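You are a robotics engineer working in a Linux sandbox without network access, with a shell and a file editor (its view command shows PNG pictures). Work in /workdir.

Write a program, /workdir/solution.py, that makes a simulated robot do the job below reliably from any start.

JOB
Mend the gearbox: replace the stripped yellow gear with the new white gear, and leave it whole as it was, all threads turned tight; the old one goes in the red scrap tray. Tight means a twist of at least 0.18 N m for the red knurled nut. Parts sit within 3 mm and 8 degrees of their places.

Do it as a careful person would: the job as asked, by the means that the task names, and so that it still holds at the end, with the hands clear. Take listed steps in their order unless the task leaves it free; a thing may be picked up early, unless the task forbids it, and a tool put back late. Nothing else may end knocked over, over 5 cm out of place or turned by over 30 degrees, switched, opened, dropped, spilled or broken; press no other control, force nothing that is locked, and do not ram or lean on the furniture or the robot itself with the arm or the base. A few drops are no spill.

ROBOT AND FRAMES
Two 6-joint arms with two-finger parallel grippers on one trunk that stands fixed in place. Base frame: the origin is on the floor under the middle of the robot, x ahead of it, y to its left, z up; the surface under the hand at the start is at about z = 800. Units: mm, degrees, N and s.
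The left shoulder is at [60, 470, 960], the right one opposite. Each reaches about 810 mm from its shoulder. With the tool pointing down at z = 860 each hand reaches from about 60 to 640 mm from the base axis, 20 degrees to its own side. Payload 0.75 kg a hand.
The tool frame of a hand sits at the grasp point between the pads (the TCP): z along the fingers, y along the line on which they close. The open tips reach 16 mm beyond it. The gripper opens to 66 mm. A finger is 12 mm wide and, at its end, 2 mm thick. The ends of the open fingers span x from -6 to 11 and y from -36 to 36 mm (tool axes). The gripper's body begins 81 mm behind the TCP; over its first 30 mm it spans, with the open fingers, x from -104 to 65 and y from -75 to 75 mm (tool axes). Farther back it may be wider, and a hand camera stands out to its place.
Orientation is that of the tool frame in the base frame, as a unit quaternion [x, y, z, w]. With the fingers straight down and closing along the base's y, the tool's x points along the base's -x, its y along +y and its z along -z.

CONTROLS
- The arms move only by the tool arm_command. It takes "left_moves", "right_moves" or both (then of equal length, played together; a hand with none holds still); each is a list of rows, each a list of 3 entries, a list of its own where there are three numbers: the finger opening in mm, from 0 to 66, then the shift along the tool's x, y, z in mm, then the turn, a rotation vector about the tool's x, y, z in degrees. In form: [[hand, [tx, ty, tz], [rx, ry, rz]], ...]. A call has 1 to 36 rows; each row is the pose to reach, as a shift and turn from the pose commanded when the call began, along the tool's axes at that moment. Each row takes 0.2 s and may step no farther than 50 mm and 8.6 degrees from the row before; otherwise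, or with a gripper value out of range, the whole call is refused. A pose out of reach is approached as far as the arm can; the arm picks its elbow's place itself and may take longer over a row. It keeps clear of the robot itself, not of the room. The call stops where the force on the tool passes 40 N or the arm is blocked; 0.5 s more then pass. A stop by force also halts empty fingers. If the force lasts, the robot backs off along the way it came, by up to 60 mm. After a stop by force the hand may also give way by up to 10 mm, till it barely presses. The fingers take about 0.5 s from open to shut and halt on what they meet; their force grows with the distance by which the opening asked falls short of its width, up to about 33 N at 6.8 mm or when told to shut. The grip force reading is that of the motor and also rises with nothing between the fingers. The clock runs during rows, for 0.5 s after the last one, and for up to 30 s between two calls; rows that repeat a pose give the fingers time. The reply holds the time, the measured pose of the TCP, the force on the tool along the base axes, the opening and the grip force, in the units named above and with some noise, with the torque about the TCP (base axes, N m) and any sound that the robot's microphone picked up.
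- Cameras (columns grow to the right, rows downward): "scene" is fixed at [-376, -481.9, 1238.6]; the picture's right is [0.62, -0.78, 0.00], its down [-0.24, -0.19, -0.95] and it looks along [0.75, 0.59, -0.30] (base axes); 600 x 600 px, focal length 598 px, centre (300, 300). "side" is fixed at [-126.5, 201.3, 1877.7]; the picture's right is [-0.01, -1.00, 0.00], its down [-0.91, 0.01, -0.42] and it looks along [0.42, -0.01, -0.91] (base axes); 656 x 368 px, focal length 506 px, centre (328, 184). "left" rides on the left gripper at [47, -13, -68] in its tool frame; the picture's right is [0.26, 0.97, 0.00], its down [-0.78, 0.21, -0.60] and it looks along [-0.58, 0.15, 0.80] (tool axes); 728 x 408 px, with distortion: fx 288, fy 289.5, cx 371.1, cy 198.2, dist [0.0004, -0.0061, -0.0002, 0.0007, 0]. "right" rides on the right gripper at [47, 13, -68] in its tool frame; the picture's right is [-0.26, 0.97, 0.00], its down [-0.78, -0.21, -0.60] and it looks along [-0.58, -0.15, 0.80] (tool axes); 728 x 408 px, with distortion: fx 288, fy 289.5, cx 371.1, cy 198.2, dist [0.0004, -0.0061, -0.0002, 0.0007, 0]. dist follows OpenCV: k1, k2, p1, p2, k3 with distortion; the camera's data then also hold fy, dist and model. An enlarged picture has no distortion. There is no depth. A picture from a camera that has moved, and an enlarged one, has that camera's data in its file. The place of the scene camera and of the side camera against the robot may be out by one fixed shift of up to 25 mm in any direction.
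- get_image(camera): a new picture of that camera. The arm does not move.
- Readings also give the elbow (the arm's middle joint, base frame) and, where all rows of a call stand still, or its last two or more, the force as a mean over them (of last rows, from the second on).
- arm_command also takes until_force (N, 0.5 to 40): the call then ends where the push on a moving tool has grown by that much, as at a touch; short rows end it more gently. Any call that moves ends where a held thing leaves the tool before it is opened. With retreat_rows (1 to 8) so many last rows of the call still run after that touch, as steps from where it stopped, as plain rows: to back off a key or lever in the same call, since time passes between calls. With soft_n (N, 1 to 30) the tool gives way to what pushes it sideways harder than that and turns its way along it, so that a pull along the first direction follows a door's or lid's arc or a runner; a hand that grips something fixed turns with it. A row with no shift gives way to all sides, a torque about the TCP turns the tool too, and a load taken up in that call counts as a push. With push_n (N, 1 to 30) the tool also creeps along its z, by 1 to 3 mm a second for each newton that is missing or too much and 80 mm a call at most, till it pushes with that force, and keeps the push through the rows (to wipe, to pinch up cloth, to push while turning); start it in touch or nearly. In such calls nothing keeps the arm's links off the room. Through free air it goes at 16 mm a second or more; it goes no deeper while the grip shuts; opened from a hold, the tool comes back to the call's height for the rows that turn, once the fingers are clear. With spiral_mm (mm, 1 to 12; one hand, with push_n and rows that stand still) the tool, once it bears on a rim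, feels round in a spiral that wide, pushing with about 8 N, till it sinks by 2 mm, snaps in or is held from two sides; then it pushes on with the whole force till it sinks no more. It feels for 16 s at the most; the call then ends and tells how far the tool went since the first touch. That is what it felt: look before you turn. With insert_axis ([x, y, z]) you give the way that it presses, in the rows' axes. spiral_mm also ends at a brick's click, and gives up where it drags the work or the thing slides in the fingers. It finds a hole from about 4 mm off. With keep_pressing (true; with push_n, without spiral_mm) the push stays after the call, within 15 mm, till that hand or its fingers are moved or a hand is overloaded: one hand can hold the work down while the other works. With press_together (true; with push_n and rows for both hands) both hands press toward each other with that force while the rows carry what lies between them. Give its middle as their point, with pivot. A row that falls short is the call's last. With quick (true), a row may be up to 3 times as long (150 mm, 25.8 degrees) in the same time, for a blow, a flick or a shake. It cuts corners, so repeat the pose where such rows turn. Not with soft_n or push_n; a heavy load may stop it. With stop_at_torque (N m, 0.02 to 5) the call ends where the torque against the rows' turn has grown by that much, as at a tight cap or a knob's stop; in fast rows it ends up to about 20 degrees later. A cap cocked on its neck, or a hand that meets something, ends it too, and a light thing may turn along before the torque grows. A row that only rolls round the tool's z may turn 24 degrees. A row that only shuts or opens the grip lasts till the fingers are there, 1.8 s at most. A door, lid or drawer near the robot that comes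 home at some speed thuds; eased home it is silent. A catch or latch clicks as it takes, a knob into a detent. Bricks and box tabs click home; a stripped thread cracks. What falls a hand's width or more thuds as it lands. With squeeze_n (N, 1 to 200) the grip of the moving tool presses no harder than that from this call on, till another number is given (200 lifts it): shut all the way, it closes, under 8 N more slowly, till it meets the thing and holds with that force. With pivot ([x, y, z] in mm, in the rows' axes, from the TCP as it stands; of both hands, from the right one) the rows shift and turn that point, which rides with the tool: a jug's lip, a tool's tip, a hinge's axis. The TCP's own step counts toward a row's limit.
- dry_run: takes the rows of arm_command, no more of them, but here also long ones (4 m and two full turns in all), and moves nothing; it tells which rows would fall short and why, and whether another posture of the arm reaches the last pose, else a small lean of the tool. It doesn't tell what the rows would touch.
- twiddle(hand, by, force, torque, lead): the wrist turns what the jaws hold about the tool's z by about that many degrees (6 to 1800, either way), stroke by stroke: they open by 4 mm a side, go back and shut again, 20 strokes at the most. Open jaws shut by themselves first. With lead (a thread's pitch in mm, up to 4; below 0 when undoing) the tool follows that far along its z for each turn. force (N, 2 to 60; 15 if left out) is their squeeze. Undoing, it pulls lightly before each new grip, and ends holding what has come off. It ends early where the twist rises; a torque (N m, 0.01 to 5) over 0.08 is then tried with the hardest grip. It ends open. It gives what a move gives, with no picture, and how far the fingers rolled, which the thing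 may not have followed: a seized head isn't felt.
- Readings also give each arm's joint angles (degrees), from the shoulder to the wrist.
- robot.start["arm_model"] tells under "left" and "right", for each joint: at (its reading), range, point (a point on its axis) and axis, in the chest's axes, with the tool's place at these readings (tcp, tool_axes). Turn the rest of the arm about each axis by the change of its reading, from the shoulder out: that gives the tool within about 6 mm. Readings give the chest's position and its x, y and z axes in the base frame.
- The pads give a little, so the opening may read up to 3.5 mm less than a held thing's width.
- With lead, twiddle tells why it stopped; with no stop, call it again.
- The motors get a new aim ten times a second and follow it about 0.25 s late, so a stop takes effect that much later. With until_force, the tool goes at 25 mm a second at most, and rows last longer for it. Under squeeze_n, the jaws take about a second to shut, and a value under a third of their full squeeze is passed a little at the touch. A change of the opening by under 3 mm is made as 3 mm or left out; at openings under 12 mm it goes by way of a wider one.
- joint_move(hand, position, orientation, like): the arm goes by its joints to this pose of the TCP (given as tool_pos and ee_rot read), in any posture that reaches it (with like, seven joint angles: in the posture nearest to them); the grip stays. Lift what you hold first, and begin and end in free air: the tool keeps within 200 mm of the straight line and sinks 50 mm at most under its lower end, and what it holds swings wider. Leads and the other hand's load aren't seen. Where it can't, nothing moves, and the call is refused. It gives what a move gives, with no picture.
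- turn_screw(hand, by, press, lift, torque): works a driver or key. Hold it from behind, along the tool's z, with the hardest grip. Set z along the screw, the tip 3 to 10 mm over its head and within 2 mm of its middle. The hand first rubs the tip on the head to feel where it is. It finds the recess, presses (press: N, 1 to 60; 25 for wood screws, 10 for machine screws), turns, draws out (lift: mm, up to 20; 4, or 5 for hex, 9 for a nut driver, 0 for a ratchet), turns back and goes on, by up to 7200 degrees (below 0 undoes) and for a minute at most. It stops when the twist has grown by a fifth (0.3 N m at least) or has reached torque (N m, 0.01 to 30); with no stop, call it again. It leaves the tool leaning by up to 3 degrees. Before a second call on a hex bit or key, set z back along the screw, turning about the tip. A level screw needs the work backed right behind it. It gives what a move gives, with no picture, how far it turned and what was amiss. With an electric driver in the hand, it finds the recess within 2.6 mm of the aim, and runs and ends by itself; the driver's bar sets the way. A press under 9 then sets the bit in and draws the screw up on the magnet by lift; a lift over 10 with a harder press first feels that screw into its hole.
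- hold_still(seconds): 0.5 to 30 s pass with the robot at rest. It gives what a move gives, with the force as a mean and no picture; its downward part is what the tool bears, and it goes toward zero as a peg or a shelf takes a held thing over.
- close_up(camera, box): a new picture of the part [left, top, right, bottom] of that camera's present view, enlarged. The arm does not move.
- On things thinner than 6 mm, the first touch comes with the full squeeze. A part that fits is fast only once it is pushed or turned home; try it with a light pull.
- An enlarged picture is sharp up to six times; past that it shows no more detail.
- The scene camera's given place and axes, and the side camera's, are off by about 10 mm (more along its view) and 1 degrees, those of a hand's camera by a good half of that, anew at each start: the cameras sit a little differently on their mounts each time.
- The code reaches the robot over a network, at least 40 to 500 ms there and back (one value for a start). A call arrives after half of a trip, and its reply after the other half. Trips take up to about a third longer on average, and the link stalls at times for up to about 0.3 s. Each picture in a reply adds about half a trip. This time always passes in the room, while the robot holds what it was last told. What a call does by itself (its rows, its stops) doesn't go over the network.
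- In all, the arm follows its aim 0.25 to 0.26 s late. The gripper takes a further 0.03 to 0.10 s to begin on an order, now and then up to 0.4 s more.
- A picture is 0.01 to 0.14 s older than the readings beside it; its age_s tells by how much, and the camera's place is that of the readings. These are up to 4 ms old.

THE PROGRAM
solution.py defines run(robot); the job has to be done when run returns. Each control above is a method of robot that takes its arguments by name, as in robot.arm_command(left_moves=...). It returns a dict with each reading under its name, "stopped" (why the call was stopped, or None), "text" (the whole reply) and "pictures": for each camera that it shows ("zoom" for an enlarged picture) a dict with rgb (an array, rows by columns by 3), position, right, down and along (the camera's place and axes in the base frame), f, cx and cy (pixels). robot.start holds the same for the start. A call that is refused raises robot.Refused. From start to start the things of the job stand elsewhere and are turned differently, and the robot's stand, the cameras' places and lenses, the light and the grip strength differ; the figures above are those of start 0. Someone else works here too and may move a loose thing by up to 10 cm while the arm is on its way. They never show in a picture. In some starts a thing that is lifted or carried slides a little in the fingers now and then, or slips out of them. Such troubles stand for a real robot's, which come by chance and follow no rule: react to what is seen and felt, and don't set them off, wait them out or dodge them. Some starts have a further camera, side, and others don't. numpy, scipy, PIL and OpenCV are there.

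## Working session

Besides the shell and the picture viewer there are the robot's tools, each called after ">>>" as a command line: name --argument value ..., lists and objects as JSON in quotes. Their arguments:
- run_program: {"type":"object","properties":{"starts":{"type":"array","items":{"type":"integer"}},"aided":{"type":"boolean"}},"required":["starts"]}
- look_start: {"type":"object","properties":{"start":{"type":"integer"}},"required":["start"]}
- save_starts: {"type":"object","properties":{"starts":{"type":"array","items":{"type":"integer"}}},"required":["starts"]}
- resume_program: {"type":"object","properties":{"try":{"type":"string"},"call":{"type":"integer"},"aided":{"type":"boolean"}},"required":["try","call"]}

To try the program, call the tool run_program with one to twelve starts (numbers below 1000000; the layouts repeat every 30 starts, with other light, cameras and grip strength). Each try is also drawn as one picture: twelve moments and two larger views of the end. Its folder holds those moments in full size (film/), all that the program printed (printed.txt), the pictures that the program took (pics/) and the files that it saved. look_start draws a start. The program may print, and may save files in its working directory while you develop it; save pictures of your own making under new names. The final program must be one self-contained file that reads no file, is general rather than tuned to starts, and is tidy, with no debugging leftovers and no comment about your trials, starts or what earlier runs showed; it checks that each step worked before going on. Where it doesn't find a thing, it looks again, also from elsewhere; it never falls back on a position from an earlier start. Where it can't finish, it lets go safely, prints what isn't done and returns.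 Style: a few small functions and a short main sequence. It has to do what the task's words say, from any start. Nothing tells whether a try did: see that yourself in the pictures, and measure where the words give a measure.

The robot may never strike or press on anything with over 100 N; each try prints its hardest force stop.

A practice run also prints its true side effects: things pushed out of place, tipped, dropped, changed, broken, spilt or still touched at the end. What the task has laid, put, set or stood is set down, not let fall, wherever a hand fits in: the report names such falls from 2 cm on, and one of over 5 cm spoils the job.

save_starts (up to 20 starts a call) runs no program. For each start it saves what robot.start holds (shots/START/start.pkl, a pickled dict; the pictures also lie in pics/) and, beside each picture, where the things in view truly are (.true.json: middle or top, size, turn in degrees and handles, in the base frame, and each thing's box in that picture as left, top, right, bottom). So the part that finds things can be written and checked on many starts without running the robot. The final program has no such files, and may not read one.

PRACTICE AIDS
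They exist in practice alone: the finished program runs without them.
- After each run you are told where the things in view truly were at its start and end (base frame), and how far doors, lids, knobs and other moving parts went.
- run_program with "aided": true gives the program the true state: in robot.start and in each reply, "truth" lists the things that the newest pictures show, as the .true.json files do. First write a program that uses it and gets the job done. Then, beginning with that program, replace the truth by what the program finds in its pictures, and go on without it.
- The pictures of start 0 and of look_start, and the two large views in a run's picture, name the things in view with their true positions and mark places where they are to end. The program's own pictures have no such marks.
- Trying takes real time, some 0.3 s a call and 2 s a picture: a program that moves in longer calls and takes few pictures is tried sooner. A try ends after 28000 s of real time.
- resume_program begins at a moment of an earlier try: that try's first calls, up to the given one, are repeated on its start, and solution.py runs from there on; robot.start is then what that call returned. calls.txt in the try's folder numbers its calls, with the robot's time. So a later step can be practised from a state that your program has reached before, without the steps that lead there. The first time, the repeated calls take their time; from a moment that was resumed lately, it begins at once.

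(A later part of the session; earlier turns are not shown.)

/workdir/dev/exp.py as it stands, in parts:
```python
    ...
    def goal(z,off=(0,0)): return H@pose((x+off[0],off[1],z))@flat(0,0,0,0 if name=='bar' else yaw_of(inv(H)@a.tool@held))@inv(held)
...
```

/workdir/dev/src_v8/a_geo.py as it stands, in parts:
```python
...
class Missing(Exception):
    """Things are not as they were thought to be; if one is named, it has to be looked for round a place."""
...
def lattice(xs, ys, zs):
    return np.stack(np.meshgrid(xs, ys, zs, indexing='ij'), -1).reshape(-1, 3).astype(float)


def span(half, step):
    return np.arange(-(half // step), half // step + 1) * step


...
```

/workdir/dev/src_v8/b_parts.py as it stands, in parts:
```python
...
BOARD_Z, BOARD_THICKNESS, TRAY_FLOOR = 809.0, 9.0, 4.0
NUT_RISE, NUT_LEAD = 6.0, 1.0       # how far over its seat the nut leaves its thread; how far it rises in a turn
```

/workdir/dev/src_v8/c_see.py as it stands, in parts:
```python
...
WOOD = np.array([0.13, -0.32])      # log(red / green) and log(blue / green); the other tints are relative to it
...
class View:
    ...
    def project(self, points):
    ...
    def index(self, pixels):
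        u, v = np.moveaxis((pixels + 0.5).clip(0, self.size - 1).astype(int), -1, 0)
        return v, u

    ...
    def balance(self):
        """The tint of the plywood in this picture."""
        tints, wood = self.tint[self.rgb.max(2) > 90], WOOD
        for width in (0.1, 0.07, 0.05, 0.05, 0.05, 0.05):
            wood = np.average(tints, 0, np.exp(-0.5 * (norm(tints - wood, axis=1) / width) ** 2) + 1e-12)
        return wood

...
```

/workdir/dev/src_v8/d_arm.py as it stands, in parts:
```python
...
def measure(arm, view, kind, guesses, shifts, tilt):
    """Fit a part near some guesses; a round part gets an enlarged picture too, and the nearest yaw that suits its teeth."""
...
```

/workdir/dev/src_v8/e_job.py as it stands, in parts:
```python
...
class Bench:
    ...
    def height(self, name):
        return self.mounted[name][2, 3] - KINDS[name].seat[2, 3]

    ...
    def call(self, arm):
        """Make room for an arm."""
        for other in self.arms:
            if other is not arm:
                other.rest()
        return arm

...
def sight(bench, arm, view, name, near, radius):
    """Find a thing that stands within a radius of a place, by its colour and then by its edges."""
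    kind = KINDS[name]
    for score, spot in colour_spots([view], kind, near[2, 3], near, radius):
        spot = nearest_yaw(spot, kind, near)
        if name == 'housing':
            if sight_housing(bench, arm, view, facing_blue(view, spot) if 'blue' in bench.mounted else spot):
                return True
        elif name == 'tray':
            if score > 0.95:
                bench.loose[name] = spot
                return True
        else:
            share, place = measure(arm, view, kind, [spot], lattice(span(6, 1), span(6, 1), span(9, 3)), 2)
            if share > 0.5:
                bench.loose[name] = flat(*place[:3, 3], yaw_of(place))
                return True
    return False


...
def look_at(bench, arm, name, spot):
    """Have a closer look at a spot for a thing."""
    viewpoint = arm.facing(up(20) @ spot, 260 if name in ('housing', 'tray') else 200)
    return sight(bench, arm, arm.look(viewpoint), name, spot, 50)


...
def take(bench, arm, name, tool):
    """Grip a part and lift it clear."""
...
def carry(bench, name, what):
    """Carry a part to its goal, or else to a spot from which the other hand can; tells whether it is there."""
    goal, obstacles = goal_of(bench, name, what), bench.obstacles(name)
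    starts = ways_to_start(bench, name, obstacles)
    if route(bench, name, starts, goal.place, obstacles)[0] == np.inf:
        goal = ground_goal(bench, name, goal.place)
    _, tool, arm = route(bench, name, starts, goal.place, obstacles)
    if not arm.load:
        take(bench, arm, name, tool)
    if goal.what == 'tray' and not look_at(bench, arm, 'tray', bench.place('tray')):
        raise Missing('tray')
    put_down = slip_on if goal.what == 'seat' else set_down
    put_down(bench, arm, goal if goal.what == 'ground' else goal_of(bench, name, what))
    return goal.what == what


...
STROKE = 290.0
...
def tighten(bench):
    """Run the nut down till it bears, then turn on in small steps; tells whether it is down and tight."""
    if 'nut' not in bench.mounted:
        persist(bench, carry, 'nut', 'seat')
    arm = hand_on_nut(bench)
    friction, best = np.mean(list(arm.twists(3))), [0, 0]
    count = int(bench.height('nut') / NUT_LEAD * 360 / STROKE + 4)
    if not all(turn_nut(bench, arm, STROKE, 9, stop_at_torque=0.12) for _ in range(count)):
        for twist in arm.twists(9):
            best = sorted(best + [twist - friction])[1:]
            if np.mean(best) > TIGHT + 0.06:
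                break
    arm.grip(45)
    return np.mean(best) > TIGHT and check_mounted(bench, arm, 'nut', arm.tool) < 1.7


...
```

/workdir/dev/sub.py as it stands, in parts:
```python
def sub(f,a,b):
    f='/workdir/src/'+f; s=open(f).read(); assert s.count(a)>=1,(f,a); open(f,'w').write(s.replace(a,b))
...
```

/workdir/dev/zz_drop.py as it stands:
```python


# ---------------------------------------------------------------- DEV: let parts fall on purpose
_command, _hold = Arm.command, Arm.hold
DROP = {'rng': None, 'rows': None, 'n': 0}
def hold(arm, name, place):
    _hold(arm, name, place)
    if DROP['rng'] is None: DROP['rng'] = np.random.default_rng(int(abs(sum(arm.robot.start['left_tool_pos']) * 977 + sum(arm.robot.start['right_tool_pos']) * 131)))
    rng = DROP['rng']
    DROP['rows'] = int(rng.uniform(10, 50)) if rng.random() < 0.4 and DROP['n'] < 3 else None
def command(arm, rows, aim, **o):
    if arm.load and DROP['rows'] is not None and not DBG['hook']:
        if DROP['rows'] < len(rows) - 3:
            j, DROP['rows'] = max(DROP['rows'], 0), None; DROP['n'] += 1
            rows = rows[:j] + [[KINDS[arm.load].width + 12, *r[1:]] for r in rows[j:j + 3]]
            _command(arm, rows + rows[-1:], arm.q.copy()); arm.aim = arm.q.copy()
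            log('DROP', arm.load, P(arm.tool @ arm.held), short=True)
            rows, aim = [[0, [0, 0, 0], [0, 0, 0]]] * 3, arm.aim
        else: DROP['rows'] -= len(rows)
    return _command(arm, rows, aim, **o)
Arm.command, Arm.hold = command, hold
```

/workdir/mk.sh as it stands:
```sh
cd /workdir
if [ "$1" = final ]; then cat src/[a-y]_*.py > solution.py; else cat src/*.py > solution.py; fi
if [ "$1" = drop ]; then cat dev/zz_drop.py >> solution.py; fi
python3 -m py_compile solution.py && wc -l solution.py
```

```bash
cd /workdir; grep -n "DROP" -A40 runs/026_start60/log.txt | cut -c1-200 | head -90
```

```text
85:125   DROP bar (306.6 21.5 919.7 y-171.7 t0.3)
86-126   MISSING bar [('command', 1384), ('command', 550)]
87-126  hunt bar
88-131   candidates -> bar 1.20[322  -2  37]
89-134   spots grey 0.96[322  -2  37]
90-134   find -> bar 0.93 (322.1 -2.3 807.9 y-141.5 t0.2) d[ 0.1 -0.3 -1.1]
91-134   look_at -> bar True (322.1 -2.3 807.9 y-141.5 t0.0) T(322 -4 809 y-141 t0 @134)
92-134  hunt -> (322.1 -2.3 807.9 y-141.5 t0.0)T(322 -4 809 y-141 t0 @134)
93-134  take bar left tool (318.1 -5.4 824.2 y38.5 t10.0) T(322 -4 809 y-141 t0 @134)
94-137   spots grey 0.96[324  -4  37] 0.59[ 242 -104   88] 0.46[234  90 106]
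95-137   find -> bar 0.92 (321.9 -4.1 809.7 y-141.4 t0.1) d[-2.1 -0.1  1.8]
96-139   spots grey 0.83[300 -22  37] 0.34[248  96  91]
97-139   find -> bar 0.68 (298.5 -23.8 809.4 y-141.1 t0.3) d[-1.5 -1.8 -0.3]
98-139   MISSING None [('take', 1014), ('reach_round', 1006)]
99-139  take bar right tool (300.8 -22.0 826.4 y-141.1 t0.0) T(322 -4 809 y-141 t0 @139)
100-142   move err [ -0.1   4.5 -11.2  -1.3   0.1  -0.1] F[3.5 7.2 2. ] M0.03 w40.0 slack 2
101-144   spots grey 1.09[324   0  40] 0.73[236  90  91] 0.31[ 354 -116   83]
102-144   find -> bar 0.94 (321.3 -1.4 810.9 y-140.1 t0.4) d[-2.7 -1.4  1.5]
103-144   MISSING None [('take', 1014), ('reach_round', 1006)]
104-144  take bar left tool (319.0 -3.3 827.9 y39.9 t0.0) T(322 -4 809 y-141 t0 @144)
105-147   move err [-4.8 -6.3 -6.4  0.9 -0.7  0.4] F[ 4.6 -7.1  3.7] M0.01 w40.0 slack 3
106-149   spots grey 0.83[296 -24  37] 0.32[232  92 118]
107-149   find -> bar 0.67 (298.4 -22.8 812.2 y-141.3 t0.6) d[2.4 1.2 1.3]
108-149   MISSING None [('take', 1014), ('reach_round', 1006)]
109-149  take bar right tool (300.7 -20.9 829.2 y-141.3 t0.0) T(322 -4 809 y-141 t0 @149)
110-154   spots grey 1.04[320  -2  40] 0.72[236  90  91] 0.31[ 354 -116   86]
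111-154   find -> bar 0.96 (322.1 -1.0 809.3 y-140.1 t0.3) d[ 2.1  1.  -2.9]
112-154   MISSING None [('take', 1014), ('reach_round', 1006)]
113-154  take bar left tool (319.0 -3.6 826.0 y39.9 t5.0) T(322 -4 809 y-141 t0 @154)
114-157   move err [-4.5 -6.  -7.7  1.1 -0.3  0.1] F[-0.3 -1.4 -0.8] M0.03 w40.0 slack 3
115-159   spots grey 0.88[324  -4  37] 0.59[ 244 -104   88] 0.39[232  92 108]
116-159   find -> bar 0.93 (321.4 -5.0 809.2 y-141.4 t0.2) d[-2.6 -1.  -0.1]
117-161   spots grey 0.82[300 -22  37] 0.32[244  98  96]
118-161   find -> bar 0.69 (298.3 -23.6 808.7 y-141.2 t0.1) d[-1.7 -1.6 -0.5]
119-161   MISSING None [('take', 1014), ('reach_round', 1006)]
120-161  take bar right tool (300.7 -21.7 825.7 y-141.2 t0.0) T(322 -4 809 y-141 t0 @161)
121-166   spots grey 1.10[324   0  40] 0.72[236  90  91] 0.32[ 356 -116   83]
122-166   find -> bar 0.99 (322.5 -0.7 809.7 y-140.1 t0.0) d[-1.5 -0.7  1. ]
123-166   MISSING None [('take', 1014), ('reach_round', 1006)]
124-166  take bar left tool (319.4 -3.3 826.4 y39.9 t5.0) T(322 -4 809 y-141 t0 @166)
125-171   spots grey 0.88[322  -4  40] 0.59[ 244 -104   88] 0.38[232  90 108]
```

```bash
cd /workdir; grep -n "DROP\|hunt ->\|take nut\|slip_on nut\|check_mounted -> nut\|tighten\|release" runs/026_start55/log.txt | cut -c1-170 | sed -n 1,70p; ls runs/026_start55 runs/026_start55/film | head -40
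```

```text
32: 32   check_mounted -> nut 0.2 T(367 -1 890 y-108 t0 @32) T(367 -1 809 y-108 t0 @32)
69:110   DROP nut (361.1 -84.2 917.3 y175.2 t0.9)
88:132  hunt -> (508.3 -103.2 797.0 y174.0 t0.0)T(511 -102 800 y-155 t180 @132)
89:132  take nut right tool (508.3 -103.2 818.5 y-126.0 t0.0) T(511 -102 800 y-155 t180 @132)
100:153   DROP nut (440.6 -134.2 840.6 y-147.9 t0.3)
108:161  hunt -> (437.7 -133.4 805.9 y-147.5 t0.0)T(441 -132 809 y-115 t180 @161)
109:161  take nut right tool (437.7 -133.4 827.4 y-87.5 t0.0) T(441 -132 809 y-115 t180 @161)
118:174   DROP nut (438.8 -138.6 913.4 y-148.1 t0.6)
126:182  hunt -> (436.8 -137.3 804.3 y-147.5 t0.0)T(440 -136 809 y-116 t180 @182)
127:182  take nut right tool (436.8 -137.3 825.8 y-87.5 t0.0) T(440 -136 809 y-116 t180 @182)
139:203   release -> (438.3 -136.8 807.2 y-147.9 t0.2)
155:226   release -> (301.9 157.7 808.9 y-87.7 t0.4)
171:248   release -> (329.1 -354.0 799.4 y-117.5 t0.4)
191:274   release -> (412.0 -228.2 811.9 y-118.0 t0.2)
221:305   release -> (371.6 0.2 852.2 y148.1 t0.5)
249:342   release -> (354.7 -33.4 862.5 y-93.2 t0.3)
276:369   release -> (371.6 -0.5 881.3 y-107.1 t0.2)
282:372  take nut right tool (438.7 -136.7 825.5 y-87.6 t0.0) T(440 -136 809 y-115 t180 @372)
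290:386  slip_on nut
299:396   release -> (365.4 -3.6 891.6 y-167.4 t0.3)
303:400   check_mounted -> nut 2.4 T(367 -1 896 y-135 t180 @400) T(367 -1 809 y-108 t0 @400)
305:400  tighten 
309:403   check_mounted -> nut 2.0 T(367 -1 896 y-135 t180 @403) T(367 -1 809 y-108 t0 @403)
334:462  tighten -> False
335:462  tighten 
339:466   check_mounted -> nut -3.3 T(368 -3 891 y2 t180 @466) T(368 -3 809 y-109 t0 @466)
343:472  tighten -> False
344:472  tighten 
348:475   check_mounted -> nut -3.3 T(368 -3 891 y2 t180 @475) T(368 -3 809 y-109 t0 @475)
352:481  tighten -> False
353:481  tighten 
357:484   check_mounted -> nut -2.6 T(368 -3 891 y2 t180 @484) T(368 -3 809 y-109 t0 @484)
361:490  tighten -> False
362:490  tighten 
366:493   check_mounted -> nut -3.3 T(368 -3 891 y2 t180 @493) T(368 -3 809 y-109 t0 @493)
370:499  tighten -> False
371:499  tighten 
375:502   check_mounted -> nut -3.3 T(368 -3 891 y2 t180 @502) T(368 -3 809 y-109 t0 @502)
379:508  tighten -> False
380:508  tighten 
387:515   check_mounted -> nut -3.7 T(368 -3 891 y2 t180 @515) T(368 -3 809 y-109 t0 @515)
391:521  tighten -> False
392:521  tighten 
396:524   check_mounted -> nut -2.1 T(368 -3 891 y2 t180 @524) T(368 -3 809 y-109 t0 @524)
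400:530  tighten -> False
401:530  tighten 
405:533   check_mounted -> nut -3.3 T(368 -3 891 y2 t180 @533) T(368 -3 809 y-109 t0 @533)
409:539  tighten -> False
410:539  tighten 
414:542   check_mounted -> nut -3.4 T(368 -3 891 y2 t180 @542) T(368 -3 809 y-109 t0 @542)
418:548  tighten -> False
419:548  tighten 
423:551   check_mounted -> nut -3.3 T(368 -3 891 y2 t180 @551) T(368 -3 809 y-109 t0 @551)
427:557  tighten -> False
428:557  tighten 
432:560   check_mounted -> nut -3.4 T(368 -3 891 y2 t180 @560) T(368 -3 809 y-109 t0 @560)
436:566  tighten -> False
437:566  stopped: it does not work, try after try. Not done: tighten the nut
runs/026_start55:
calls.txt
film
film.png
log.txt
pics
printed.txt
record.pkl
solution.py

runs/026_start55/film:
00_0s.png
01_46s.png
02_125s.png
03_159s.png
04_228s.png
05_287s.png
06_404s.png
07_503s.png
08_714s.png
09_886s.png
10_1152s.png
11_1236s.png
```

```bash
cd /workdir; export OMP_NUM_THREADS=1; cat > /tmp/e1.py <<'E'
import sys; sys.path.insert(0,'dev')
from sub import *
sub('c_see.py','''        """The tint of the plywood in this picture."""
        tints, wood = self.tint[self.rgb.max(2) > 90], WOOD
''','''        """The tint of the plywood: the commonest one of its sort on the near part of the bench."""
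        at = self.index(self.project(lattice(np.arange(270, 430, 4), span(250, 4), BOARD_Z)))
        tints, wood = self.tint[at][(self.clear[at] > 0) & (self.rgb[at].max(1) > 90)], WOOD
''')
sub('e_job.py','''            share, place = measure(arm, view, kind, [spot], lattice(span(6, 1), span(6, 1), span(9, 3)), 2)
''','''            shifts = lattice(span(6 if kind.pitch else 40, 1), span(6, 1), span(9, 3)) @ spot[:3, :3].T
            share, place = measure(arm, view, kind, [spot], shifts, 2)
''')
sub('e_job.py','''    if not arm.load:
        take(bench, arm, name, tool)
    if goal.what == 'tray' and not look_at(bench, arm, 'tray', bench.place('tray')):
        raise Missing('tray')
''','''    if not arm.load:
        if goal.what == 'tray' and not look_at(bench, bench.call(arm), 'tray', bench.place('tray')):
            raise Missing('tray')
        take(bench, arm, name, tool)
''')
sub('e_job.py','''    count = int(bench.height('nut') / NUT_LEAD * 360 / STROKE + 4)
''','''    count = int(NUT_RISE / NUT_LEAD * 360 / STROKE + 4)
''')
E
cat dev/sub.py; python3 /tmp/e1.py; python3 dev/replay.py 26 65 | head -40 | cut -c1-150
```

```text
def sub(f,a,b):
    f='/workdir/src/'+f; s=open(f).read(); assert s.count(a)>=1,(f,a); open(f,'w').write(s.replace(a,b))
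def between(f,a,b,new):
    f='/workdir/src/'+f; s=open(f).read(); i=s.index(a); j=s.index(b,i) if b else len(s); open(f,'w').write(s[:i]+new+s[j:])
  9  find -> box 0.90 (250.7 170.7 1065.7 y164.7 t10.4) d[ 1.2 -0.4 -5.4]
  9  spots wood 0.94[340  34  91]
  9  candidates -> housing 0.52[322  12 108] 0.34[318  16 101]
 12  spots slate 0.55[320  16 108]
 12  find -> box 0.80 (319.1 15.3 809.3 y-72.2 t1.9) d[-0.9 -0.7  0.3]
 12  level -> left lean [0.6 1.9 0. ] rise -0.5
 12  look_at -> housing True (317.7 22.0 809.0 y-72.2 t0.0) T(321 26 809 y-73 t0 @12)
 14  spots slate 0.45[320  20 108]
 14  find -> box 0.86 (319.2 21.6 808.5 y-71.9 t0.3) d[-0.8  1.6 -0.5]
 14  level -> left lean [0.8 2.1 0. ] rise 0.7
 14  align -> left yaw -0.7 housing (317.8 22.0 809.0 y-72.9 t0.0) T(321 26 809 y-73 t0 @14)
 23  find -> box 0.94 (242.9 -157.9 1074.6 y-164.5 t10.0) d[-6.1 10.6  2.7]
 23  spots wood 1.05[332  46  89]
 23  candidates -> housing 0.58[316  22 105] 0.50[302  40 108] 0.34[312  26 101]
 26  spots slate 0.52[314  36 105]
 26  find -> box 0.90 (311.3 34.4 813.4 y-72.7 t3.4) d[-2.7 -1.6  4.4]
 26  level -> right lean [-3.2  1.3  0. ] rise -4.7
 26  look_at -> housing True (319.5 25.3 809.0 y-72.7 t0.0) T(321 26 809 y-73 t0 @26)
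 26  calls 26 pictures 9 real 61 s cpu 57
diverged at 26
```

```bash
cd /workdir; rm -rf dev/src_v9; cp -r src dev/src_v9; sh mk.sh
```

```text
1366 solution.py
```

>>> run_program --starts '[90,92,95,97,99,100,103,105,107,109,111,117]'

```text
start 90: the program ran to its end; ended at 937 s after 354 calls; force stops 0; side effects: none; picture: runs/027_start90/film.png
truly, at the start (base frame, mm): gearbox housing middle [392.0, -71.0, 854.0], turned -102.0 degrees; black gear middle [398.0, -41.0, 853.0], turned -102.0 degrees; white gear middle [316.0, 196.0, 818.0], turned 83.0 degrees; blue gear middle [386.0, -100.0, 871.0], turned -102.0 degrees; bridge bar middle [392.0, -71.0, 886.0], turned -102.0 degrees; red knurled nut middle [392.0, -71.0, 898.0], turned -102.0 degrees; stripped yellow gear middle [392.0, -71.0, 862.0], turned -102.0 degrees; scrap top [390.0, -239.0, 813.0], turned -90.0 degrees; red scrap tray middle [390.0, -239.0, 820.0], turned -90.0 degrees; plywood work board middle [372.0, 1.0, 804.0], turned -90.0 degrees; super glue tube middle [599.0, -298.0, 805.0], turned 118.0 degrees; black cross connector middle [628.0, -162.0, 810.0], turned -74.0 degrees; super glue tube cap middle [626.0, -284.0, 806.0], turned 118.0 degrees; blue motor shaft middle [640.0, 114.0, 835.0], turned to 0.0 degrees (shut 0.0, open 360.0); blue turntable motor middle [657.0, 127.0, 817.0], turned 38.0 degrees; pencil middle [625.0, -425.0, 804.0], turned -76.0 degrees
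truly, at the end (base frame, mm): gearbox housing middle [393.0, -70.0, 854.0], turned -102.0 degrees; black gear middle [399.0, -41.0, 853.0], turned -102.0 degrees; white gear middle [393.0, -71.0, 862.0], turned 168.0 degrees; blue gear middle [387.0, -100.0, 871.0], turned -102.0 degrees; bridge bar middle [393.0, -71.0, 886.0], turned -102.0 degrees; red knurled nut middle [393.0, -70.0, 898.0], turned -105.0 degrees; stripped yellow gear middle [395.0, -239.0, 822.0], turned -139.0 degrees; scrap top [390.0, -239.0, 813.0], turned -90.0 degrees; gearbox leaflet middle [371.0, 542.0, 933.0], turned -88.0 degrees; red scrap tray middle [390.0, -239.0, 820.0], turned -90.0 degrees
truly, parts that move: blue motor shaft turns from 0 (shut) to 360 (open) degrees: 0 at the start, 0 to 0 on the way, 0 at the end
354  calls 354 pictures 100 real 1893 s cpu 155

start 92: the program ran to its end; ended at 1627 s after 623 calls; force stops 0; side effects: none; picture: runs/027_start92/film.png
truly, at the start (base frame, mm): gearbox housing middle [361.0, -99.0, 854.0], turned -82.0 degrees; black gear middle [357.0, -70.0, 853.0], turned -82.0 degrees; white gear middle [309.0, 131.0, 818.0], turned 42.0 degrees; blue gear middle [365.0, -129.0, 871.0], turned -82.0 degrees; bridge bar middle [361.0, -99.0, 886.0], turned -82.0 degrees; red knurled nut middle [361.0, -99.0, 898.0], turned -82.0 degrees; stripped yellow gear middle [361.0, -99.0, 862.0], turned -82.0 degrees; scrap top [359.0, -337.0, 813.0], turned -88.0 degrees; plywood work board middle [330.0, -97.0, 804.0], turned -88.0 degrees; blue motor shaft middle [590.0, 64.0, 835.0], turned to 0.0 degrees (shut 0.0, open 360.0); red scrap tray middle [359.0, -337.0, 820.0], turned -88.0 degrees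; blue turntable motor middle [607.0, 77.0, 817.0], turned 38.0 degrees; big cardboard offcut middle [545.0, 269.0, 802.0], turned -88.0 degrees; super glue tube middle [549.0, -348.0, 805.0], turned 118.0 degrees; cardboard disc middle [649.0, -49.0, 804.0], turned -90.0 degrees; super glue tube cap middle [576.0, -334.0, 806.0], turned 118.0 degrees
truly, at the end (base frame, mm): gearbox housing middle [361.0, -99.0, 854.0], turned -82.0 degrees; black gear middle [358.0, -70.0, 853.0], turned -82.0 degrees; white gear middle [309.0, 131.0, 818.0], turned 42.0 degrees; blue gear middle [362.0, -99.0, 862.0], turned -62.0 degrees; bridge bar middle [265.0, -253.0, 813.0], turned -88.0 degrees; red knurled nut middle [272.0, -59.0, 817.0], turned -134.0 degrees; stripped yellow gear middle [365.0, -340.0, 822.0], turned -132.0 degrees; scrap top [364.0, -340.0, 813.0], turned -88.0 degrees; gearbox leaflet middle [320.0, 491.0, 933.0], turned -89.0 degrees; red scrap tray middle [364.0, -340.0, 820.0], turned -88.0 degrees; big cardboard offcut middle [545.0, 269.0, 802.0], turned -88.0 degrees; plywood work board middle [330.0, -97.0, 804.0], turned -88.0 degrees; super glue tube middle [549.0, -348.0, 805.0], turned 118.0 degrees
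truly, parts that move: blue motor shaft turns from 0 (shut) to 360 (open) degrees: 0 at the start, 0 to 0 on the way, 0 at the end
172   MISSING None [('take', 1016), ('reach_round', 1008)]
210   MISSING blue [('take', 1016), ('reach_round', 1006)]
316   MISSING blue [('take', 1016), ('reach_round', 1006)]
399   MISSING blue [('take', 1016), ('reach_round', 1006)]
508   MISSING blue [('take', 1016), ('reach_round', 1006)]
621  stopped: the blue cannot be found. Not done: refit the blue gear; refit the bar; put the nut on; tighten 
623  calls 623 pictures 227 real 2128 s cpu 171

start 95: the program ran to its end; ended at 982 s after 362 calls; force stops 0; side effects: none; picture: runs/027_start95/film.png
truly, at the start (base frame, mm): gearbox housing middle [321.0, 26.0, 854.0], turned -73.0 degrees; black gear middle [312.0, 55.0, 853.0], turned -73.0 degrees; white gear middle [316.0, 210.0, 818.0], turned -4.0 degrees; blue gear middle [330.0, -2.0, 871.0], turned -73.0 degrees; bridge bar middle [321.0, 26.0, 886.0], turned -73.0 degrees; red knurled nut middle [321.0, 26.0, 898.0], turned -73.0 degrees; stripped yellow gear middle [321.0, 26.0, 862.0], turned -73.0 degrees; scrap top [359.0, -189.0, 813.0], turned -90.0 degrees; plywood work board middle [339.0, 50.0, 804.0], turned -90.0 degrees; red scrap tray middle [359.0, -189.0, 820.0], turned -90.0 degrees; blue motor shaft middle [590.0, 164.0, 835.0], turned to 0.0 degrees (shut 0.0, open 360.0); blue turntable motor middle [607.0, 177.0, 817.0], turned 38.0 degrees; black cross connector middle [578.0, -112.0, 810.0], turned -74.0 degrees; big cardboard offcut middle [545.0, 369.0, 802.0], turned -88.0 degrees; super glue tube middle [549.0, -248.0, 805.0], turned 118.0 degrees; cardboard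 disc middle [649.0, 51.0, 804.0], turned -90.0 degrees
truly, at the end (base frame, mm): gearbox housing middle [321.0, 26.0, 854.0], turned -73.0 degrees; black gear middle [312.0, 55.0, 853.0], turned -73.0 degrees; white gear middle [321.0, 26.0, 862.0], turned -73.0 degrees; blue gear middle [330.0, -2.0, 871.0], turned -73.0 degrees; bridge bar middle [321.0, 26.0, 886.0], turned -73.0 degrees; red knurled nut middle [321.0, 26.0, 898.0], turned -179.0 degrees; stripped yellow gear middle [358.0, -190.0, 822.0], turned -105.0 degrees; scrap top [359.0, -189.0, 813.0], turned -90.0 degrees; gearbox leaflet middle [335.0, 577.0, 933.0], turned -90.0 degrees; red scrap tray middle [359.0, -189.0, 820.0], turned -90.0 degrees; big cardboard offcut middle [545.0, 369.0, 802.0], turned -88.0 degrees; small cardboard offcut middle [541.0, -509.0, 802.0], turned 1.0 degrees
truly, parts that move: blue motor shaft turns from 0 (shut) to 360 (open) degrees: 0 at the start, 0 to 0 on the way, 0 at the end; top drawer unit drawer slides from 0 (shut) to 455 (open) mm: 0 at the start, 0 to 0 on the way, 0 at the end
362  calls 362 pictures 100 real 1917 s cpu 157

start 97: the program ran to its end; ended at 996 s after 383 calls; force stops 0; side effects: none; picture: runs/027_start97/film.png
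truly, at the start (base frame, mm): gearbox housing middle [333.0, -7.0, 854.0], turned -101.0 degrees; black gear middle [339.0, 23.0, 853.0], turned -101.0 degrees; white gear middle [252.0, 159.0, 818.0], turned -112.0 degrees; blue gear middle [328.0, -36.0, 871.0], turned -101.0 degrees; bridge bar middle [333.0, -7.0, 886.0], turned -101.0 degrees; red knurled nut middle [333.0, -7.0, 898.0], turned -101.0 degrees; stripped yellow gear middle [333.0, -7.0, 862.0], turned -101.0 degrees; scrap top [339.0, -186.0, 813.0], turned -90.0 degrees; red scrap tray middle [339.0, -186.0, 820.0], turned -90.0 degrees; plywood work board middle [320.0, 54.0, 804.0], turned -90.0 degrees; super glue tube middle [549.0, -248.0, 805.0], turned 118.0 degrees; black cross connector middle [578.0, -112.0, 810.0], turned -74.0 degrees; super glue tube cap middle [576.0, -234.0, 806.0], turned 118.0 degrees; blue motor shaft middle [590.0, 164.0, 835.0], turned to 0.0 degrees (shut 0.0, open 360.0); pencil middle [575.0, -375.0, 804.0], turned -76.0 degrees; blue turntable motor middle [607.0, 178.0, 817.0], turned 38.0 degrees
truly, at the end (base frame, mm): gearbox housing middle [333.0, -7.0, 854.0], turned -101.0 degrees; black gear middle [339.0, 23.0, 853.0], turned -101.0 degrees; white gear middle [333.0, -7.0, 862.0], turned -72.0 degrees; blue gear middle [328.0, -36.0, 871.0], turned -92.0 degrees; bridge bar middle [334.0, -6.0, 886.0], turned -101.0 degrees; red knurled nut middle [333.0, -7.0, 898.0], turned 134.0 degrees; stripped yellow gear middle [345.0, -187.0, 822.0], turned -135.0 degrees; scrap top [339.0, -186.0, 813.0], turned -90.0 degrees; gearbox leaflet middle [336.0, 596.0, 933.0], turned -86.0 degrees; red scrap tray middle [339.0, -186.0, 820.0],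 turned -90.0 degrees; big cardboard offcut middle [545.0, 369.0, 802.0], turned -88.0 degrees; small cardboard offcut middle [542.0, -509.0, 802.0], turned 1.0 degrees
truly, parts that move: blue motor shaft turns from 0 (shut) to 360 (open) degrees: 0 at the start, 0 to 0 on the way, 0 at the end
203   MISSING None [('slip_on', 1085), ('check_housing', 974)]
264   MISSING None [('slip_on', 1085), ('check_housing', 974)]
296   MISSING None [('slip_on', 1085), ('check_housing', 974)]
383  calls 383 pictures 105 real 1918 s cpu 162

start 99: the program ran to its end; ended at 1012 s after 404 calls; force stops 0; side effects: none; picture: runs/027_start99/film.png
truly, at the start (base frame, mm): gearbox housing middle [402.0, -45.0, 854.0], turned -90.0 degrees; black gear middle [402.0, -15.0, 853.0], turned -90.0 degrees; white gear middle [334.0, 140.0, 818.0], turned -152.0 degrees; blue gear middle [402.0, -75.0, 871.0], turned -90.0 degrees; bridge bar middle [402.0, -45.0, 886.0], turned -90.0 degrees; red knurled nut middle [402.0, -45.0, 898.0], turned -90.0 degrees; stripped yellow gear middle [402.0, -45.0, 862.0], turned -90.0 degrees; scrap top [405.0, -201.0, 813.0], turned -91.0 degrees; red scrap tray middle [405.0, -201.0, 820.0], turned -91.0 degrees; plywood work board middle [389.0, 39.0, 804.0], turned -91.0 degrees; super glue tube middle [599.0, -248.0, 805.0], turned 118.0 degrees; super glue tube cap middle [626.0, -234.0, 806.0], turned 118.0 degrees; black cross connector middle [628.0, -112.0, 810.0], turned -74.0 degrees; pencil middle [625.0, -375.0, 804.0], turned -76.0 degrees; blue motor shaft middle [640.0, 164.0, 835.0], turned to 0.0 degrees (shut 0.0, open 360.0); small cardboard offcut middle [592.0, -509.0, 802.0], turned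 1.0 degrees
truly, at the end (base frame, mm): gearbox housing middle [399.0, -44.0, 854.0], turned -89.0 degrees; black gear middle [398.0, -14.0, 853.0], turned -89.0 degrees; white gear middle [399.0, -44.0, 862.0], turned -149.0 degrees; blue gear middle [399.0, -74.0, 871.0], turned -119.0 degrees; bridge bar middle [398.0, -44.0, 886.0], turned -89.0 degrees; red knurled nut middle [399.0, -44.0, 898.0], turned -104.0 degrees; stripped yellow gear middle [407.0, -200.0, 822.0], turned -137.0 degrees; scrap top [405.0, -201.0, 813.0], turned -91.0 degrees; gearbox leaflet middle [373.0, 575.0, 933.0], turned -89.0 degrees; red scrap tray middle [405.0, -201.0, 820.0], turned -91.0 degrees
truly, parts that move: blue motor shaft turns from 0 (shut) to 360 (open) degrees: 0 at the start, 0 to 0 on the way, 0 at the end
267   MISSING None [('slip_on', 1085), ('check_housing', 974)]
288   MISSING nut [('take', 1016), ('reach_round', 1006)]
404  calls 404 pictures 110 real 1956 s cpu 151

start 100: the program ran to its end; ended at 968 s after 379 calls; force stops 0; side effects: none; picture: runs/027_start100/film.png
truly, at the start (base frame, mm): gearbox housing middle [402.0, 65.0, 854.0], turned -103.0 degrees; black gear middle [409.0, 94.0, 853.0], turned -103.0 degrees; white gear middle [322.0, 257.0, 818.0], turned 33.0 degrees; blue gear middle [396.0, 35.0, 871.0], turned -103.0 degrees; bridge bar middle [402.0, 65.0, 886.0], turned -103.0 degrees; red knurled nut middle [402.0, 65.0, 898.0], turned -103.0 degrees; stripped yellow gear middle [402.0, 65.0, 862.0], turned -103.0 degrees; scrap top [404.0, -183.0, 813.0], turned -90.0 degrees; plywood work board middle [383.0, 57.0, 804.0], turned -90.0 degrees; red scrap tray middle [404.0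, -183.0, 820.0], turned -90.0 degrees; blue motor shaft middle [640.0, 164.0, 835.0], turned to 0.0 degrees (shut 0.0, open 360.0); big cardboard offcut middle [595.0, 369.0, 802.0], turned -88.0 degrees; blue turntable motor middle [657.0, 177.0, 817.0], turned 38.0 degrees; gearbox leaflet middle [379.0, 608.0, 933.0], turned -90.0 degrees; cardboard disc middle [699.0, 51.0, 804.0], turned -90.0 degrees; black cross connector middle [628.0, -112.0, 810.0], turned -74.0 degrees
truly, at the end (base frame, mm): gearbox housing middle [403.0, 64.0, 854.0], turned -103.0 degrees; black gear middle [410.0, 93.0, 853.0], turned -103.0 degrees; white gear middle [403.0, 64.0, 862.0], turned -132.0 degrees; blue gear middle [396.0, 35.0, 871.0], turned -102.0 degrees; bridge bar middle [403.0, 63.0, 886.0], turned -103.0 degrees; red knurled nut middle [403.0, 64.0, 898.0], turned 121.0 degrees; stripped yellow gear middle [414.0, -188.0, 822.0], turned -163.0 degrees; scrap top [405.0, -181.0, 813.0], turned -90.0 degrees; gearbox leaflet middle [379.0, 608.0, 933.0], turned -90.0 degrees; red scrap tray middle [405.0, -181.0, 820.0], turned -90.0 degrees
truly, parts that move: blue motor shaft turns from 0 (shut) to 360 (open) degrees: 0 at the start, 0 to 0 on the way, 0 at the end; right turn button turns from 0 (shut) to 90 (open) degrees: -0 at the start, -0 to -0 on the way, -0 at the end
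379  calls 379 pictures 100 real 1963 s cpu 162

start 103: the program ran to its end; ended at 1000 s after 375 calls; force stops 0; side effects: none; picture: runs/027_start103/film.png
truly, at the start (base frame, mm): gearbox housing middle [372.0, 151.0, 854.0], turned -81.0 degrees; black gear middle [367.0, 181.0, 853.0], turned -81.0 degrees; white gear middle [275.0, 154.0, 818.0], turned -125.0 degrees; blue gear middle [377.0, 121.0, 871.0], turned -81.0 degrees; bridge bar middle [372.0, 151.0, 886.0], turned -81.0 degrees; red knurled nut middle [372.0, 151.0, 898.0], turned -81.0 degrees; stripped yellow gear middle [372.0, 151.0, 862.0], turned -81.0 degrees; scrap top [362.0, -80.0, 813.0], turned -89.0 degrees; red scrap tray middle [362.0, -80.0, 820.0], turned -89.0 degrees; plywood work board middle [337.0, 159.0, 804.0], turned -89.0 degrees; super glue tube middle [549.0, -148.0, 805.0], turned 118.0 degrees; black cross connector middle [578.0, -12.0, 810.0], turned -74.0 degrees; super glue tube cap middle [576.0, -134.0, 806.0], turned 118.0 degrees; blue motor shaft middle [590.0, 264.0, 835.0], turned to 0.0 degrees (shut 0.0, open 360.0); pencil middle [575.0, -275.0, 804.0], turned -76.0 degrees; blue turntable motor middle [607.0, 277.0, 817.0], turned 38.0 degrees
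truly, at the end (base frame, mm): gearbox housing middle [370.0, 151.0, 854.0], turned -82.0 degrees; black gear middle [366.0, 181.0, 853.0], turned -82.0 degrees; white gear middle [370.0, 151.0, 862.0], turned 128.0 degrees; blue gear middle [374.0, 122.0, 871.0], turned -83.0 degrees; bridge bar middle [371.0, 151.0, 886.0], turned -82.0 degrees; red knurled nut middle [370.0, 151.0, 898.0], turned -82.0 degrees; stripped yellow gear middle [365.0, -81.0, 822.0], turned -16.0 degrees; scrap top [362.0, -80.0, 813.0], turned -89.0 degrees; plywood work board middle [337.0, 160.0, 804.0], turned -89.0 degrees; gearbox leaflet middle [343.0, 707.0, 933.0], turned -91.0 degrees; small cardboard offcut middle [541.0, -409.0, 802.0], turned 1.0 degrees; big cardboard offcut middle [545.0, 469.0, 802.0], turned -88.0 degrees; red scrap tray middle [362.0, -80.0, 820.0], turned -89.0 degrees
truly, parts that move: blue motor shaft turns from 0 (shut) to 360 (open) degrees: 0 at the start, 0 to 0 on the way, 0 at the end; right turn button turns from 0 (shut) to 90 (open) degrees: -0 at the start, -0 to -0 on the way, -0 at the end
160   MISSING None [('set_down', 1048), ('holding_pose', 1032)]
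375  calls 375 pictures 109 real 1934 s cpu 171

start 105: the program ran to its end; ended at 926 s after 343 calls; force stops 0; side effects: none; picture: runs/027_start105/film.png
truly, at the start (base frame, mm): gearbox housing middle [336.0, 135.0, 854.0], turned -94.0 degrees; black gear middle [338.0, 165.0, 853.0], turned -94.0 degrees; white gear middle [434.0, 131.0, 818.0], turned 151.0 degrees; blue gear middle [334.0, 105.0, 871.0], turned -94.0 degrees; bridge bar middle [336.0, 135.0, 886.0], turned -94.0 degrees; red knurled nut middle [336.0, 135.0, 898.0], turned -94.0 degrees; stripped yellow gear middle [336.0, 135.0, 862.0], turned -94.0 degrees; scrap top [362.0, -100.0, 813.0], turned -90.0 degrees; red scrap tray middle [362.0, -100.0, 820.0], turned -90.0 degrees; plywood work board middle [342.0, 140.0, 804.0], turned -90.0 degrees; blue motor shaft middle [590.0, 264.0, 835.0], turned to 0.0 degrees (shut 0.0, open 360.0); blue turntable motor middle [607.0, 277.0, 817.0], turned 38.0 degrees; super glue tube middle [549.0, -148.0, 805.0], turned 118.0 degrees; black cross connector middle [578.0, -12.0, 810.0], turned -74.0 degrees; super glue tube cap middle [576.0, -134.0, 806.0], turned 118.0 degrees; cardboard disc middle [649.0, 151.0, 804.0], turned -90.0 degrees
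truly, at the end (base frame, mm): gearbox housing middle [335.0, 135.0, 854.0], turned -94.0 degrees; black gear middle [337.0, 165.0, 853.0], turned -94.0 degrees; white gear middle [335.0, 135.0, 862.0], turned -96.0 degrees; blue gear middle [332.0, 105.0, 871.0], turned -85.0 degrees; bridge bar middle [335.0, 135.0, 886.0], turned -95.0 degrees; red knurled nut middle [335.0, 135.0, 898.0], turned -180.0 degrees; stripped yellow gear middle [366.0, -99.0, 822.0], turned -77.0 degrees; scrap top [362.0, -100.0, 813.0], turned -90.0 degrees; gearbox leaflet middle [329.0, 693.0, 933.0], turned -86.0 degrees; plywood work board middle [342.0, 140.0, 804.0], turned -90.0 degrees; small cardboard offcut middle [541.0, -409.0, 802.0], turned 1.0 degrees; red scrap tray middle [362.0, -100.0, 820.0], turned -90.0 degrees; big cardboard offcut middle [545.0, 469.0, 802.0], turned -88.0 degrees
truly, parts that move: blue motor shaft turns from 0 (shut) to 360 (open) degrees: 0 at the start, 0 to 0 on the way, 0 at the end; right turn button turns from 0 (shut) to 90 (open) degrees: -0 at the start, -0 to -0 on the way, -0 at the end
343  calls 343 pictures 100 real 1897 s cpu 160

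start 107: the program ran to its end; ended at 1010 s after 417 calls; force stops 0; side effects: none; picture: runs/027_start107/film.png
truly, at the start (base frame, mm): gearbox housing middle [366.0, -18.0, 854.0], turned -94.0 degrees; black gear middle [369.0, 12.0, 853.0], turned -94.0 degrees; white gear middle [316.0, 169.0, 818.0], turned -86.0 degrees; blue gear middle [364.0, -48.0, 871.0], turned -94.0 degrees; bridge bar middle [366.0, -18.0, 886.0], turned -94.0 degrees; red knurled nut middle [366.0, -18.0, 898.0], turned -94.0 degrees; stripped yellow gear middle [366.0, -18.0, 862.0], turned -94.0 degrees; scrap top [348.0, -258.0, 813.0], turned -92.0 degrees; red scrap tray middle [348.0, -258.0, 820.0], turned -92.0 degrees; plywood work board middle [335.0, -18.0, 804.0], turned -92.0 degrees; super glue tube middle [549.0, -248.0, 805.0], turned 118.0 degrees; black cross connector middle [578.0, -112.0, 810.0], turned -74.0 degrees; super glue tube cap middle [576.0, -234.0, 806.0], turned 118.0 degrees; blue motor shaft middle [590.0, 164.0, 835.0], turned to 0.0 degrees (shut 0.0, open 360.0); pencil middle [575.0, -375.0, 804.0], turned -76.0 degrees; blue turntable motor middle [607.0, 177.0, 817.0], turned 38.0 degrees
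truly, at the end (base frame, mm): gearbox housing middle [367.0, -17.0, 854.0], turned -94.0 degrees; black gear middle [369.0, 13.0, 853.0], turned -94.0 degrees; white gear middle [367.0, -17.0, 862.0], turned 116.0 degrees; blue gear middle [365.0, -47.0, 871.0], turned -35.0 degrees; bridge bar middle [367.0, -18.0, 886.0], turned -94.0 degrees; red knurled nut middle [367.0, -17.0, 898.0], turned -99.0 degrees; stripped yellow gear middle [352.0, -260.0, 822.0], turned -140.0 degrees; scrap top [348.0, -258.0, 813.0], turned -92.0 degrees; gearbox leaflet middle [349.0, 570.0, 933.0], turned -90.0 degrees; red scrap tray middle [348.0, -258.0, 820.0], turned -92.0 degrees; big cardboard offcut middle [545.0, 369.0, 802.0], turned -88.0 degrees; small cardboard offcut middle [541.0, -509.0, 802.0], turned 1.0 degrees
truly, parts that move: blue motor shaft turns from 0 (shut) to 360 (open) degrees: 0 at the start, 0 to 0 on the way, 0 at the end
211   MISSING housing [('slip_on', 1085), ('check_housing', 972)]
223   MISSING None [('slip_on', 1085), ('check_housing', 974)]
248   MISSING None [('take', 1016), ('reach_round', 1008)]
264   MISSING None [('slip_on', 1085), ('check_housing', 974)]
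299   MISSING None [('slip_on', 1085), ('check_housing', 974)]
332   MISSING None [('slip_on', 1085), ('check_housing', 974)]
417  calls 417 pictures 117 real 1976 s cpu 172

start 109: the program ran to its end; ended at 913 s after 379 calls; force stops 0; side effects: none; picture: runs/027_start109/film.png
truly, at the start (base frame, mm): gearbox housing middle [364.0, 27.0, 854.0], turned -102.0 degrees; black gear middle [371.0, 56.0, 853.0], turned -102.0 degrees; white gear middle [422.0, 171.0, 818.0], turned -176.0 degrees; blue gear middle [358.0, -2.0, 871.0], turned -102.0 degrees; bridge bar middle [364.0, 27.0, 886.0], turned -102.0 degrees; red knurled nut middle [364.0, 27.0, 898.0], turned -102.0 degrees; stripped yellow gear middle [364.0, 27.0, 862.0], turned -102.0 degrees; scrap top [411.0, -185.0, 813.0], turned -89.0 degrees; red scrap tray middle [411.0, -185.0, 820.0], turned -89.0 degrees; plywood work board middle [388.0, 54.0, 804.0], turned -89.0 degrees; super glue tube middle [599.0, -198.0, 805.0], turned 118.0 degrees; super glue tube cap middle [626.0, -184.0, 806.0], turned 118.0 degrees; black cross connector middle [628.0, -62.0, 810.0], turned -74.0 degrees; blue motor shaft middle [640.0, 214.0, 835.0], turned to 0.0 degrees (shut 0.0, open 360.0); blue turntable motor middle [657.0, 228.0, 817.0], turned 38.0 degrees; pencil middle [625.0, -325.0, 804.0], turned -76.0 degrees
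truly, at the end (base frame, mm): gearbox housing middle [363.0, 27.0, 854.0], turned -103.0 degrees; black gear middle [370.0, 56.0, 853.0], turned -103.0 degrees; white gear middle [363.0, 27.0, 862.0], turned 168.0 degrees; blue gear middle [357.0, -2.0, 871.0], turned -72.0 degrees; bridge bar middle [363.0, 27.0, 886.0], turned -102.0 degrees; red knurled nut middle [363.0, 27.0, 898.0], turned 121.0 degrees; stripped yellow gear middle [407.0, -185.0, 822.0], turned -131.0 degrees; scrap top [411.0, -185.0, 813.0], turned -89.0 degrees; gearbox leaflet middle [374.0, 659.0, 933.0], turned -89.0 degrees; red scrap tray middle [411.0, -185.0, 820.0], turned -89.0 degrees
truly, parts that move: blue motor shaft turns from 0 (shut) to 360 (open) degrees: 0 at the start, 0 to 0 on the way, 0 at the end; right turn button turns from 0 (shut) to 90 (open) degrees: -0 at the start, -0 to -0 on the way, -0 at the end
379  calls 379 pictures 100 real 1878 s cpu 160

start 111: the program ran to its end; ended at 958 s after 351 calls; force stops 0; side effects: none; picture: runs/027_start111/film.png
truly, at the start (base frame, mm): gearbox housing middle [357.0, -149.0, 854.0], turned -75.0 degrees; black gear middle [349.0, -120.0, 853.0], turned -75.0 degrees; white gear middle [331.0, 35.0, 818.0], turned 46.0 degrees; blue gear middle [365.0, -178.0, 871.0], turned -75.0 degrees; bridge bar middle [357.0, -149.0, 886.0], turned -75.0 degrees; red knurled nut middle [357.0, -149.0, 898.0], turned -75.0 degrees; stripped yellow gear middle [357.0, -149.0, 862.0], turned -75.0 degrees; scrap top [353.0, -329.0, 813.0], turned -90.0 degrees; plywood work board middle [335.0, -89.0, 804.0], turned -90.0 degrees; red scrap tray middle [353.0, -329.0, 820.0], turned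 -90.0 degrees; blue motor shaft middle [590.0, 64.0, 835.0], turned to 0.0 degrees (shut 0.0, open 360.0); super glue tube middle [549.0, -348.0, 805.0], turned 118.0 degrees; blue turntable motor middle [607.0, 78.0, 817.0], turned 38.0 degrees; super glue tube cap middle [576.0, -334.0, 806.0], turned 118.0 degrees; pencil middle [575.0, -475.0, 804.0], turned -76.0 degrees; black cross connector middle [578.0, -212.0, 810.0], turned -74.0 degrees
truly, at the end (base frame, mm): gearbox housing middle [359.0, -148.0, 854.0], turned -74.0 degrees; black gear middle [351.0, -119.0, 853.0], turned -74.0 degrees; white gear middle [359.0, -148.0, 862.0], turned 106.0 degrees; blue gear middle [367.0, -177.0, 871.0], turned -15.0 degrees; bridge bar middle [359.0, -147.0, 886.0], turned -74.0 degrees; red knurled nut middle [359.0, -148.0, 898.0], turned -135.0 degrees; stripped yellow gear middle [361.0, -330.0, 822.0], turned -164.0 degrees; scrap top [353.0, -328.0, 813.0], turned -91.0 degrees; gearbox leaflet middle [319.0, 494.0, 933.0], turned -91.0 degrees; red scrap tray middle [353.0, -328.0, 820.0], turned -91.0 degrees; big cardboard offcut middle [545.0, 269.0, 802.0], turned -88.0 degrees; plywood work board middle [335.0, -88.0, 804.0], turned -90.0 degrees; super glue tube middle [549.0, -348.0, 805.0], turned 118.0 degrees
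truly, parts that move: blue motor shaft turns from 0 (shut) to 360 (open) degrees: 0 at the start, 0 to 0 on the way, 0 at the end
199   MISSING blue [('take', 1016), ('reach_round', 1006)]
351  calls 351 pictures 106 real 1912 s cpu 154

start 117: the program ran to its end; ended at 1045 s after 423 calls; force stops 0; side effects: none; picture: runs/027_start117/film.png
truly, at the start (base frame, mm): gearbox housing middle [366.0, -27.0, 854.0], turned -84.0 degrees; black gear middle [362.0, 3.0, 853.0], turned -84.0 degrees; white gear middle [472.0, -30.0, 818.0], turned -152.0 degrees; blue gear middle [369.0, -56.0, 871.0], turned -84.0 degrees; bridge bar middle [366.0, -27.0, 886.0], turned -84.0 degrees; red knurled nut middle [366.0, -27.0, 898.0], turned -84.0 degrees; stripped yellow gear middle [366.0, -27.0, 862.0], turned -84.0 degrees; scrap top [389.0, -248.0, 813.0], turned -93.0 degrees; plywood work board middle [381.0, -8.0, 804.0], turned -93.0 degrees; red scrap tray middle [389.0, -248.0, 820.0], turned -93.0 degrees; blue motor shaft middle [640.0, 114.0, 835.0], turned to 0.0 degrees (shut 0.0, open 360.0); blue turntable motor middle [657.0, 127.0, 817.0], turned 38.0 degrees; big cardboard offcut middle [595.0, 319.0, 802.0], turned -88.0 degrees; cardboard disc middle [699.0, 1.0, 804.0], turned -90.0 degrees; black cross connector middle [628.0, -162.0, 810.0], turned -74.0 degrees; super glue tube middle [599.0, -298.0, 805.0], turned 118.0 degrees
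truly, at the end (base frame, mm): gearbox housing middle [365.0, -26.0, 854.0], turned -84.0 degrees; black gear middle [362.0, 3.0, 853.0], turned -84.0 degrees; white gear middle [365.0, -26.0, 862.0], turned -114.0 degrees; blue gear middle [369.0, -56.0, 871.0], turned -84.0 degrees; bridge bar middle [365.0, -26.0, 886.0], turned -83.0 degrees; red knurled nut middle [365.0, -26.0, 898.0], turned -85.0 degrees; stripped yellow gear middle [394.0, -246.0, 822.0], turned -136.0 degrees; scrap top [390.0, -248.0, 813.0], turned -93.0 degrees; gearbox leaflet middle [376.0, 553.0, 933.0], turned -92.0 degrees; red scrap tray middle [390.0, -248.0, 820.0], turned -93.0 degrees
truly, parts that move: blue motor shaft turns from 0 (shut) to 360 (open) degrees: 0 at the start, 0 to 0 on the way, 0 at the end; right turn button turns from 0 (shut) to 90 (open) degrees: -0 at the start, -0 to -0 on the way, -0 at the end
292   MISSING None [('slip_on', 1094)]
423  calls 423 pictures 105 real 2001 s cpu 168
```

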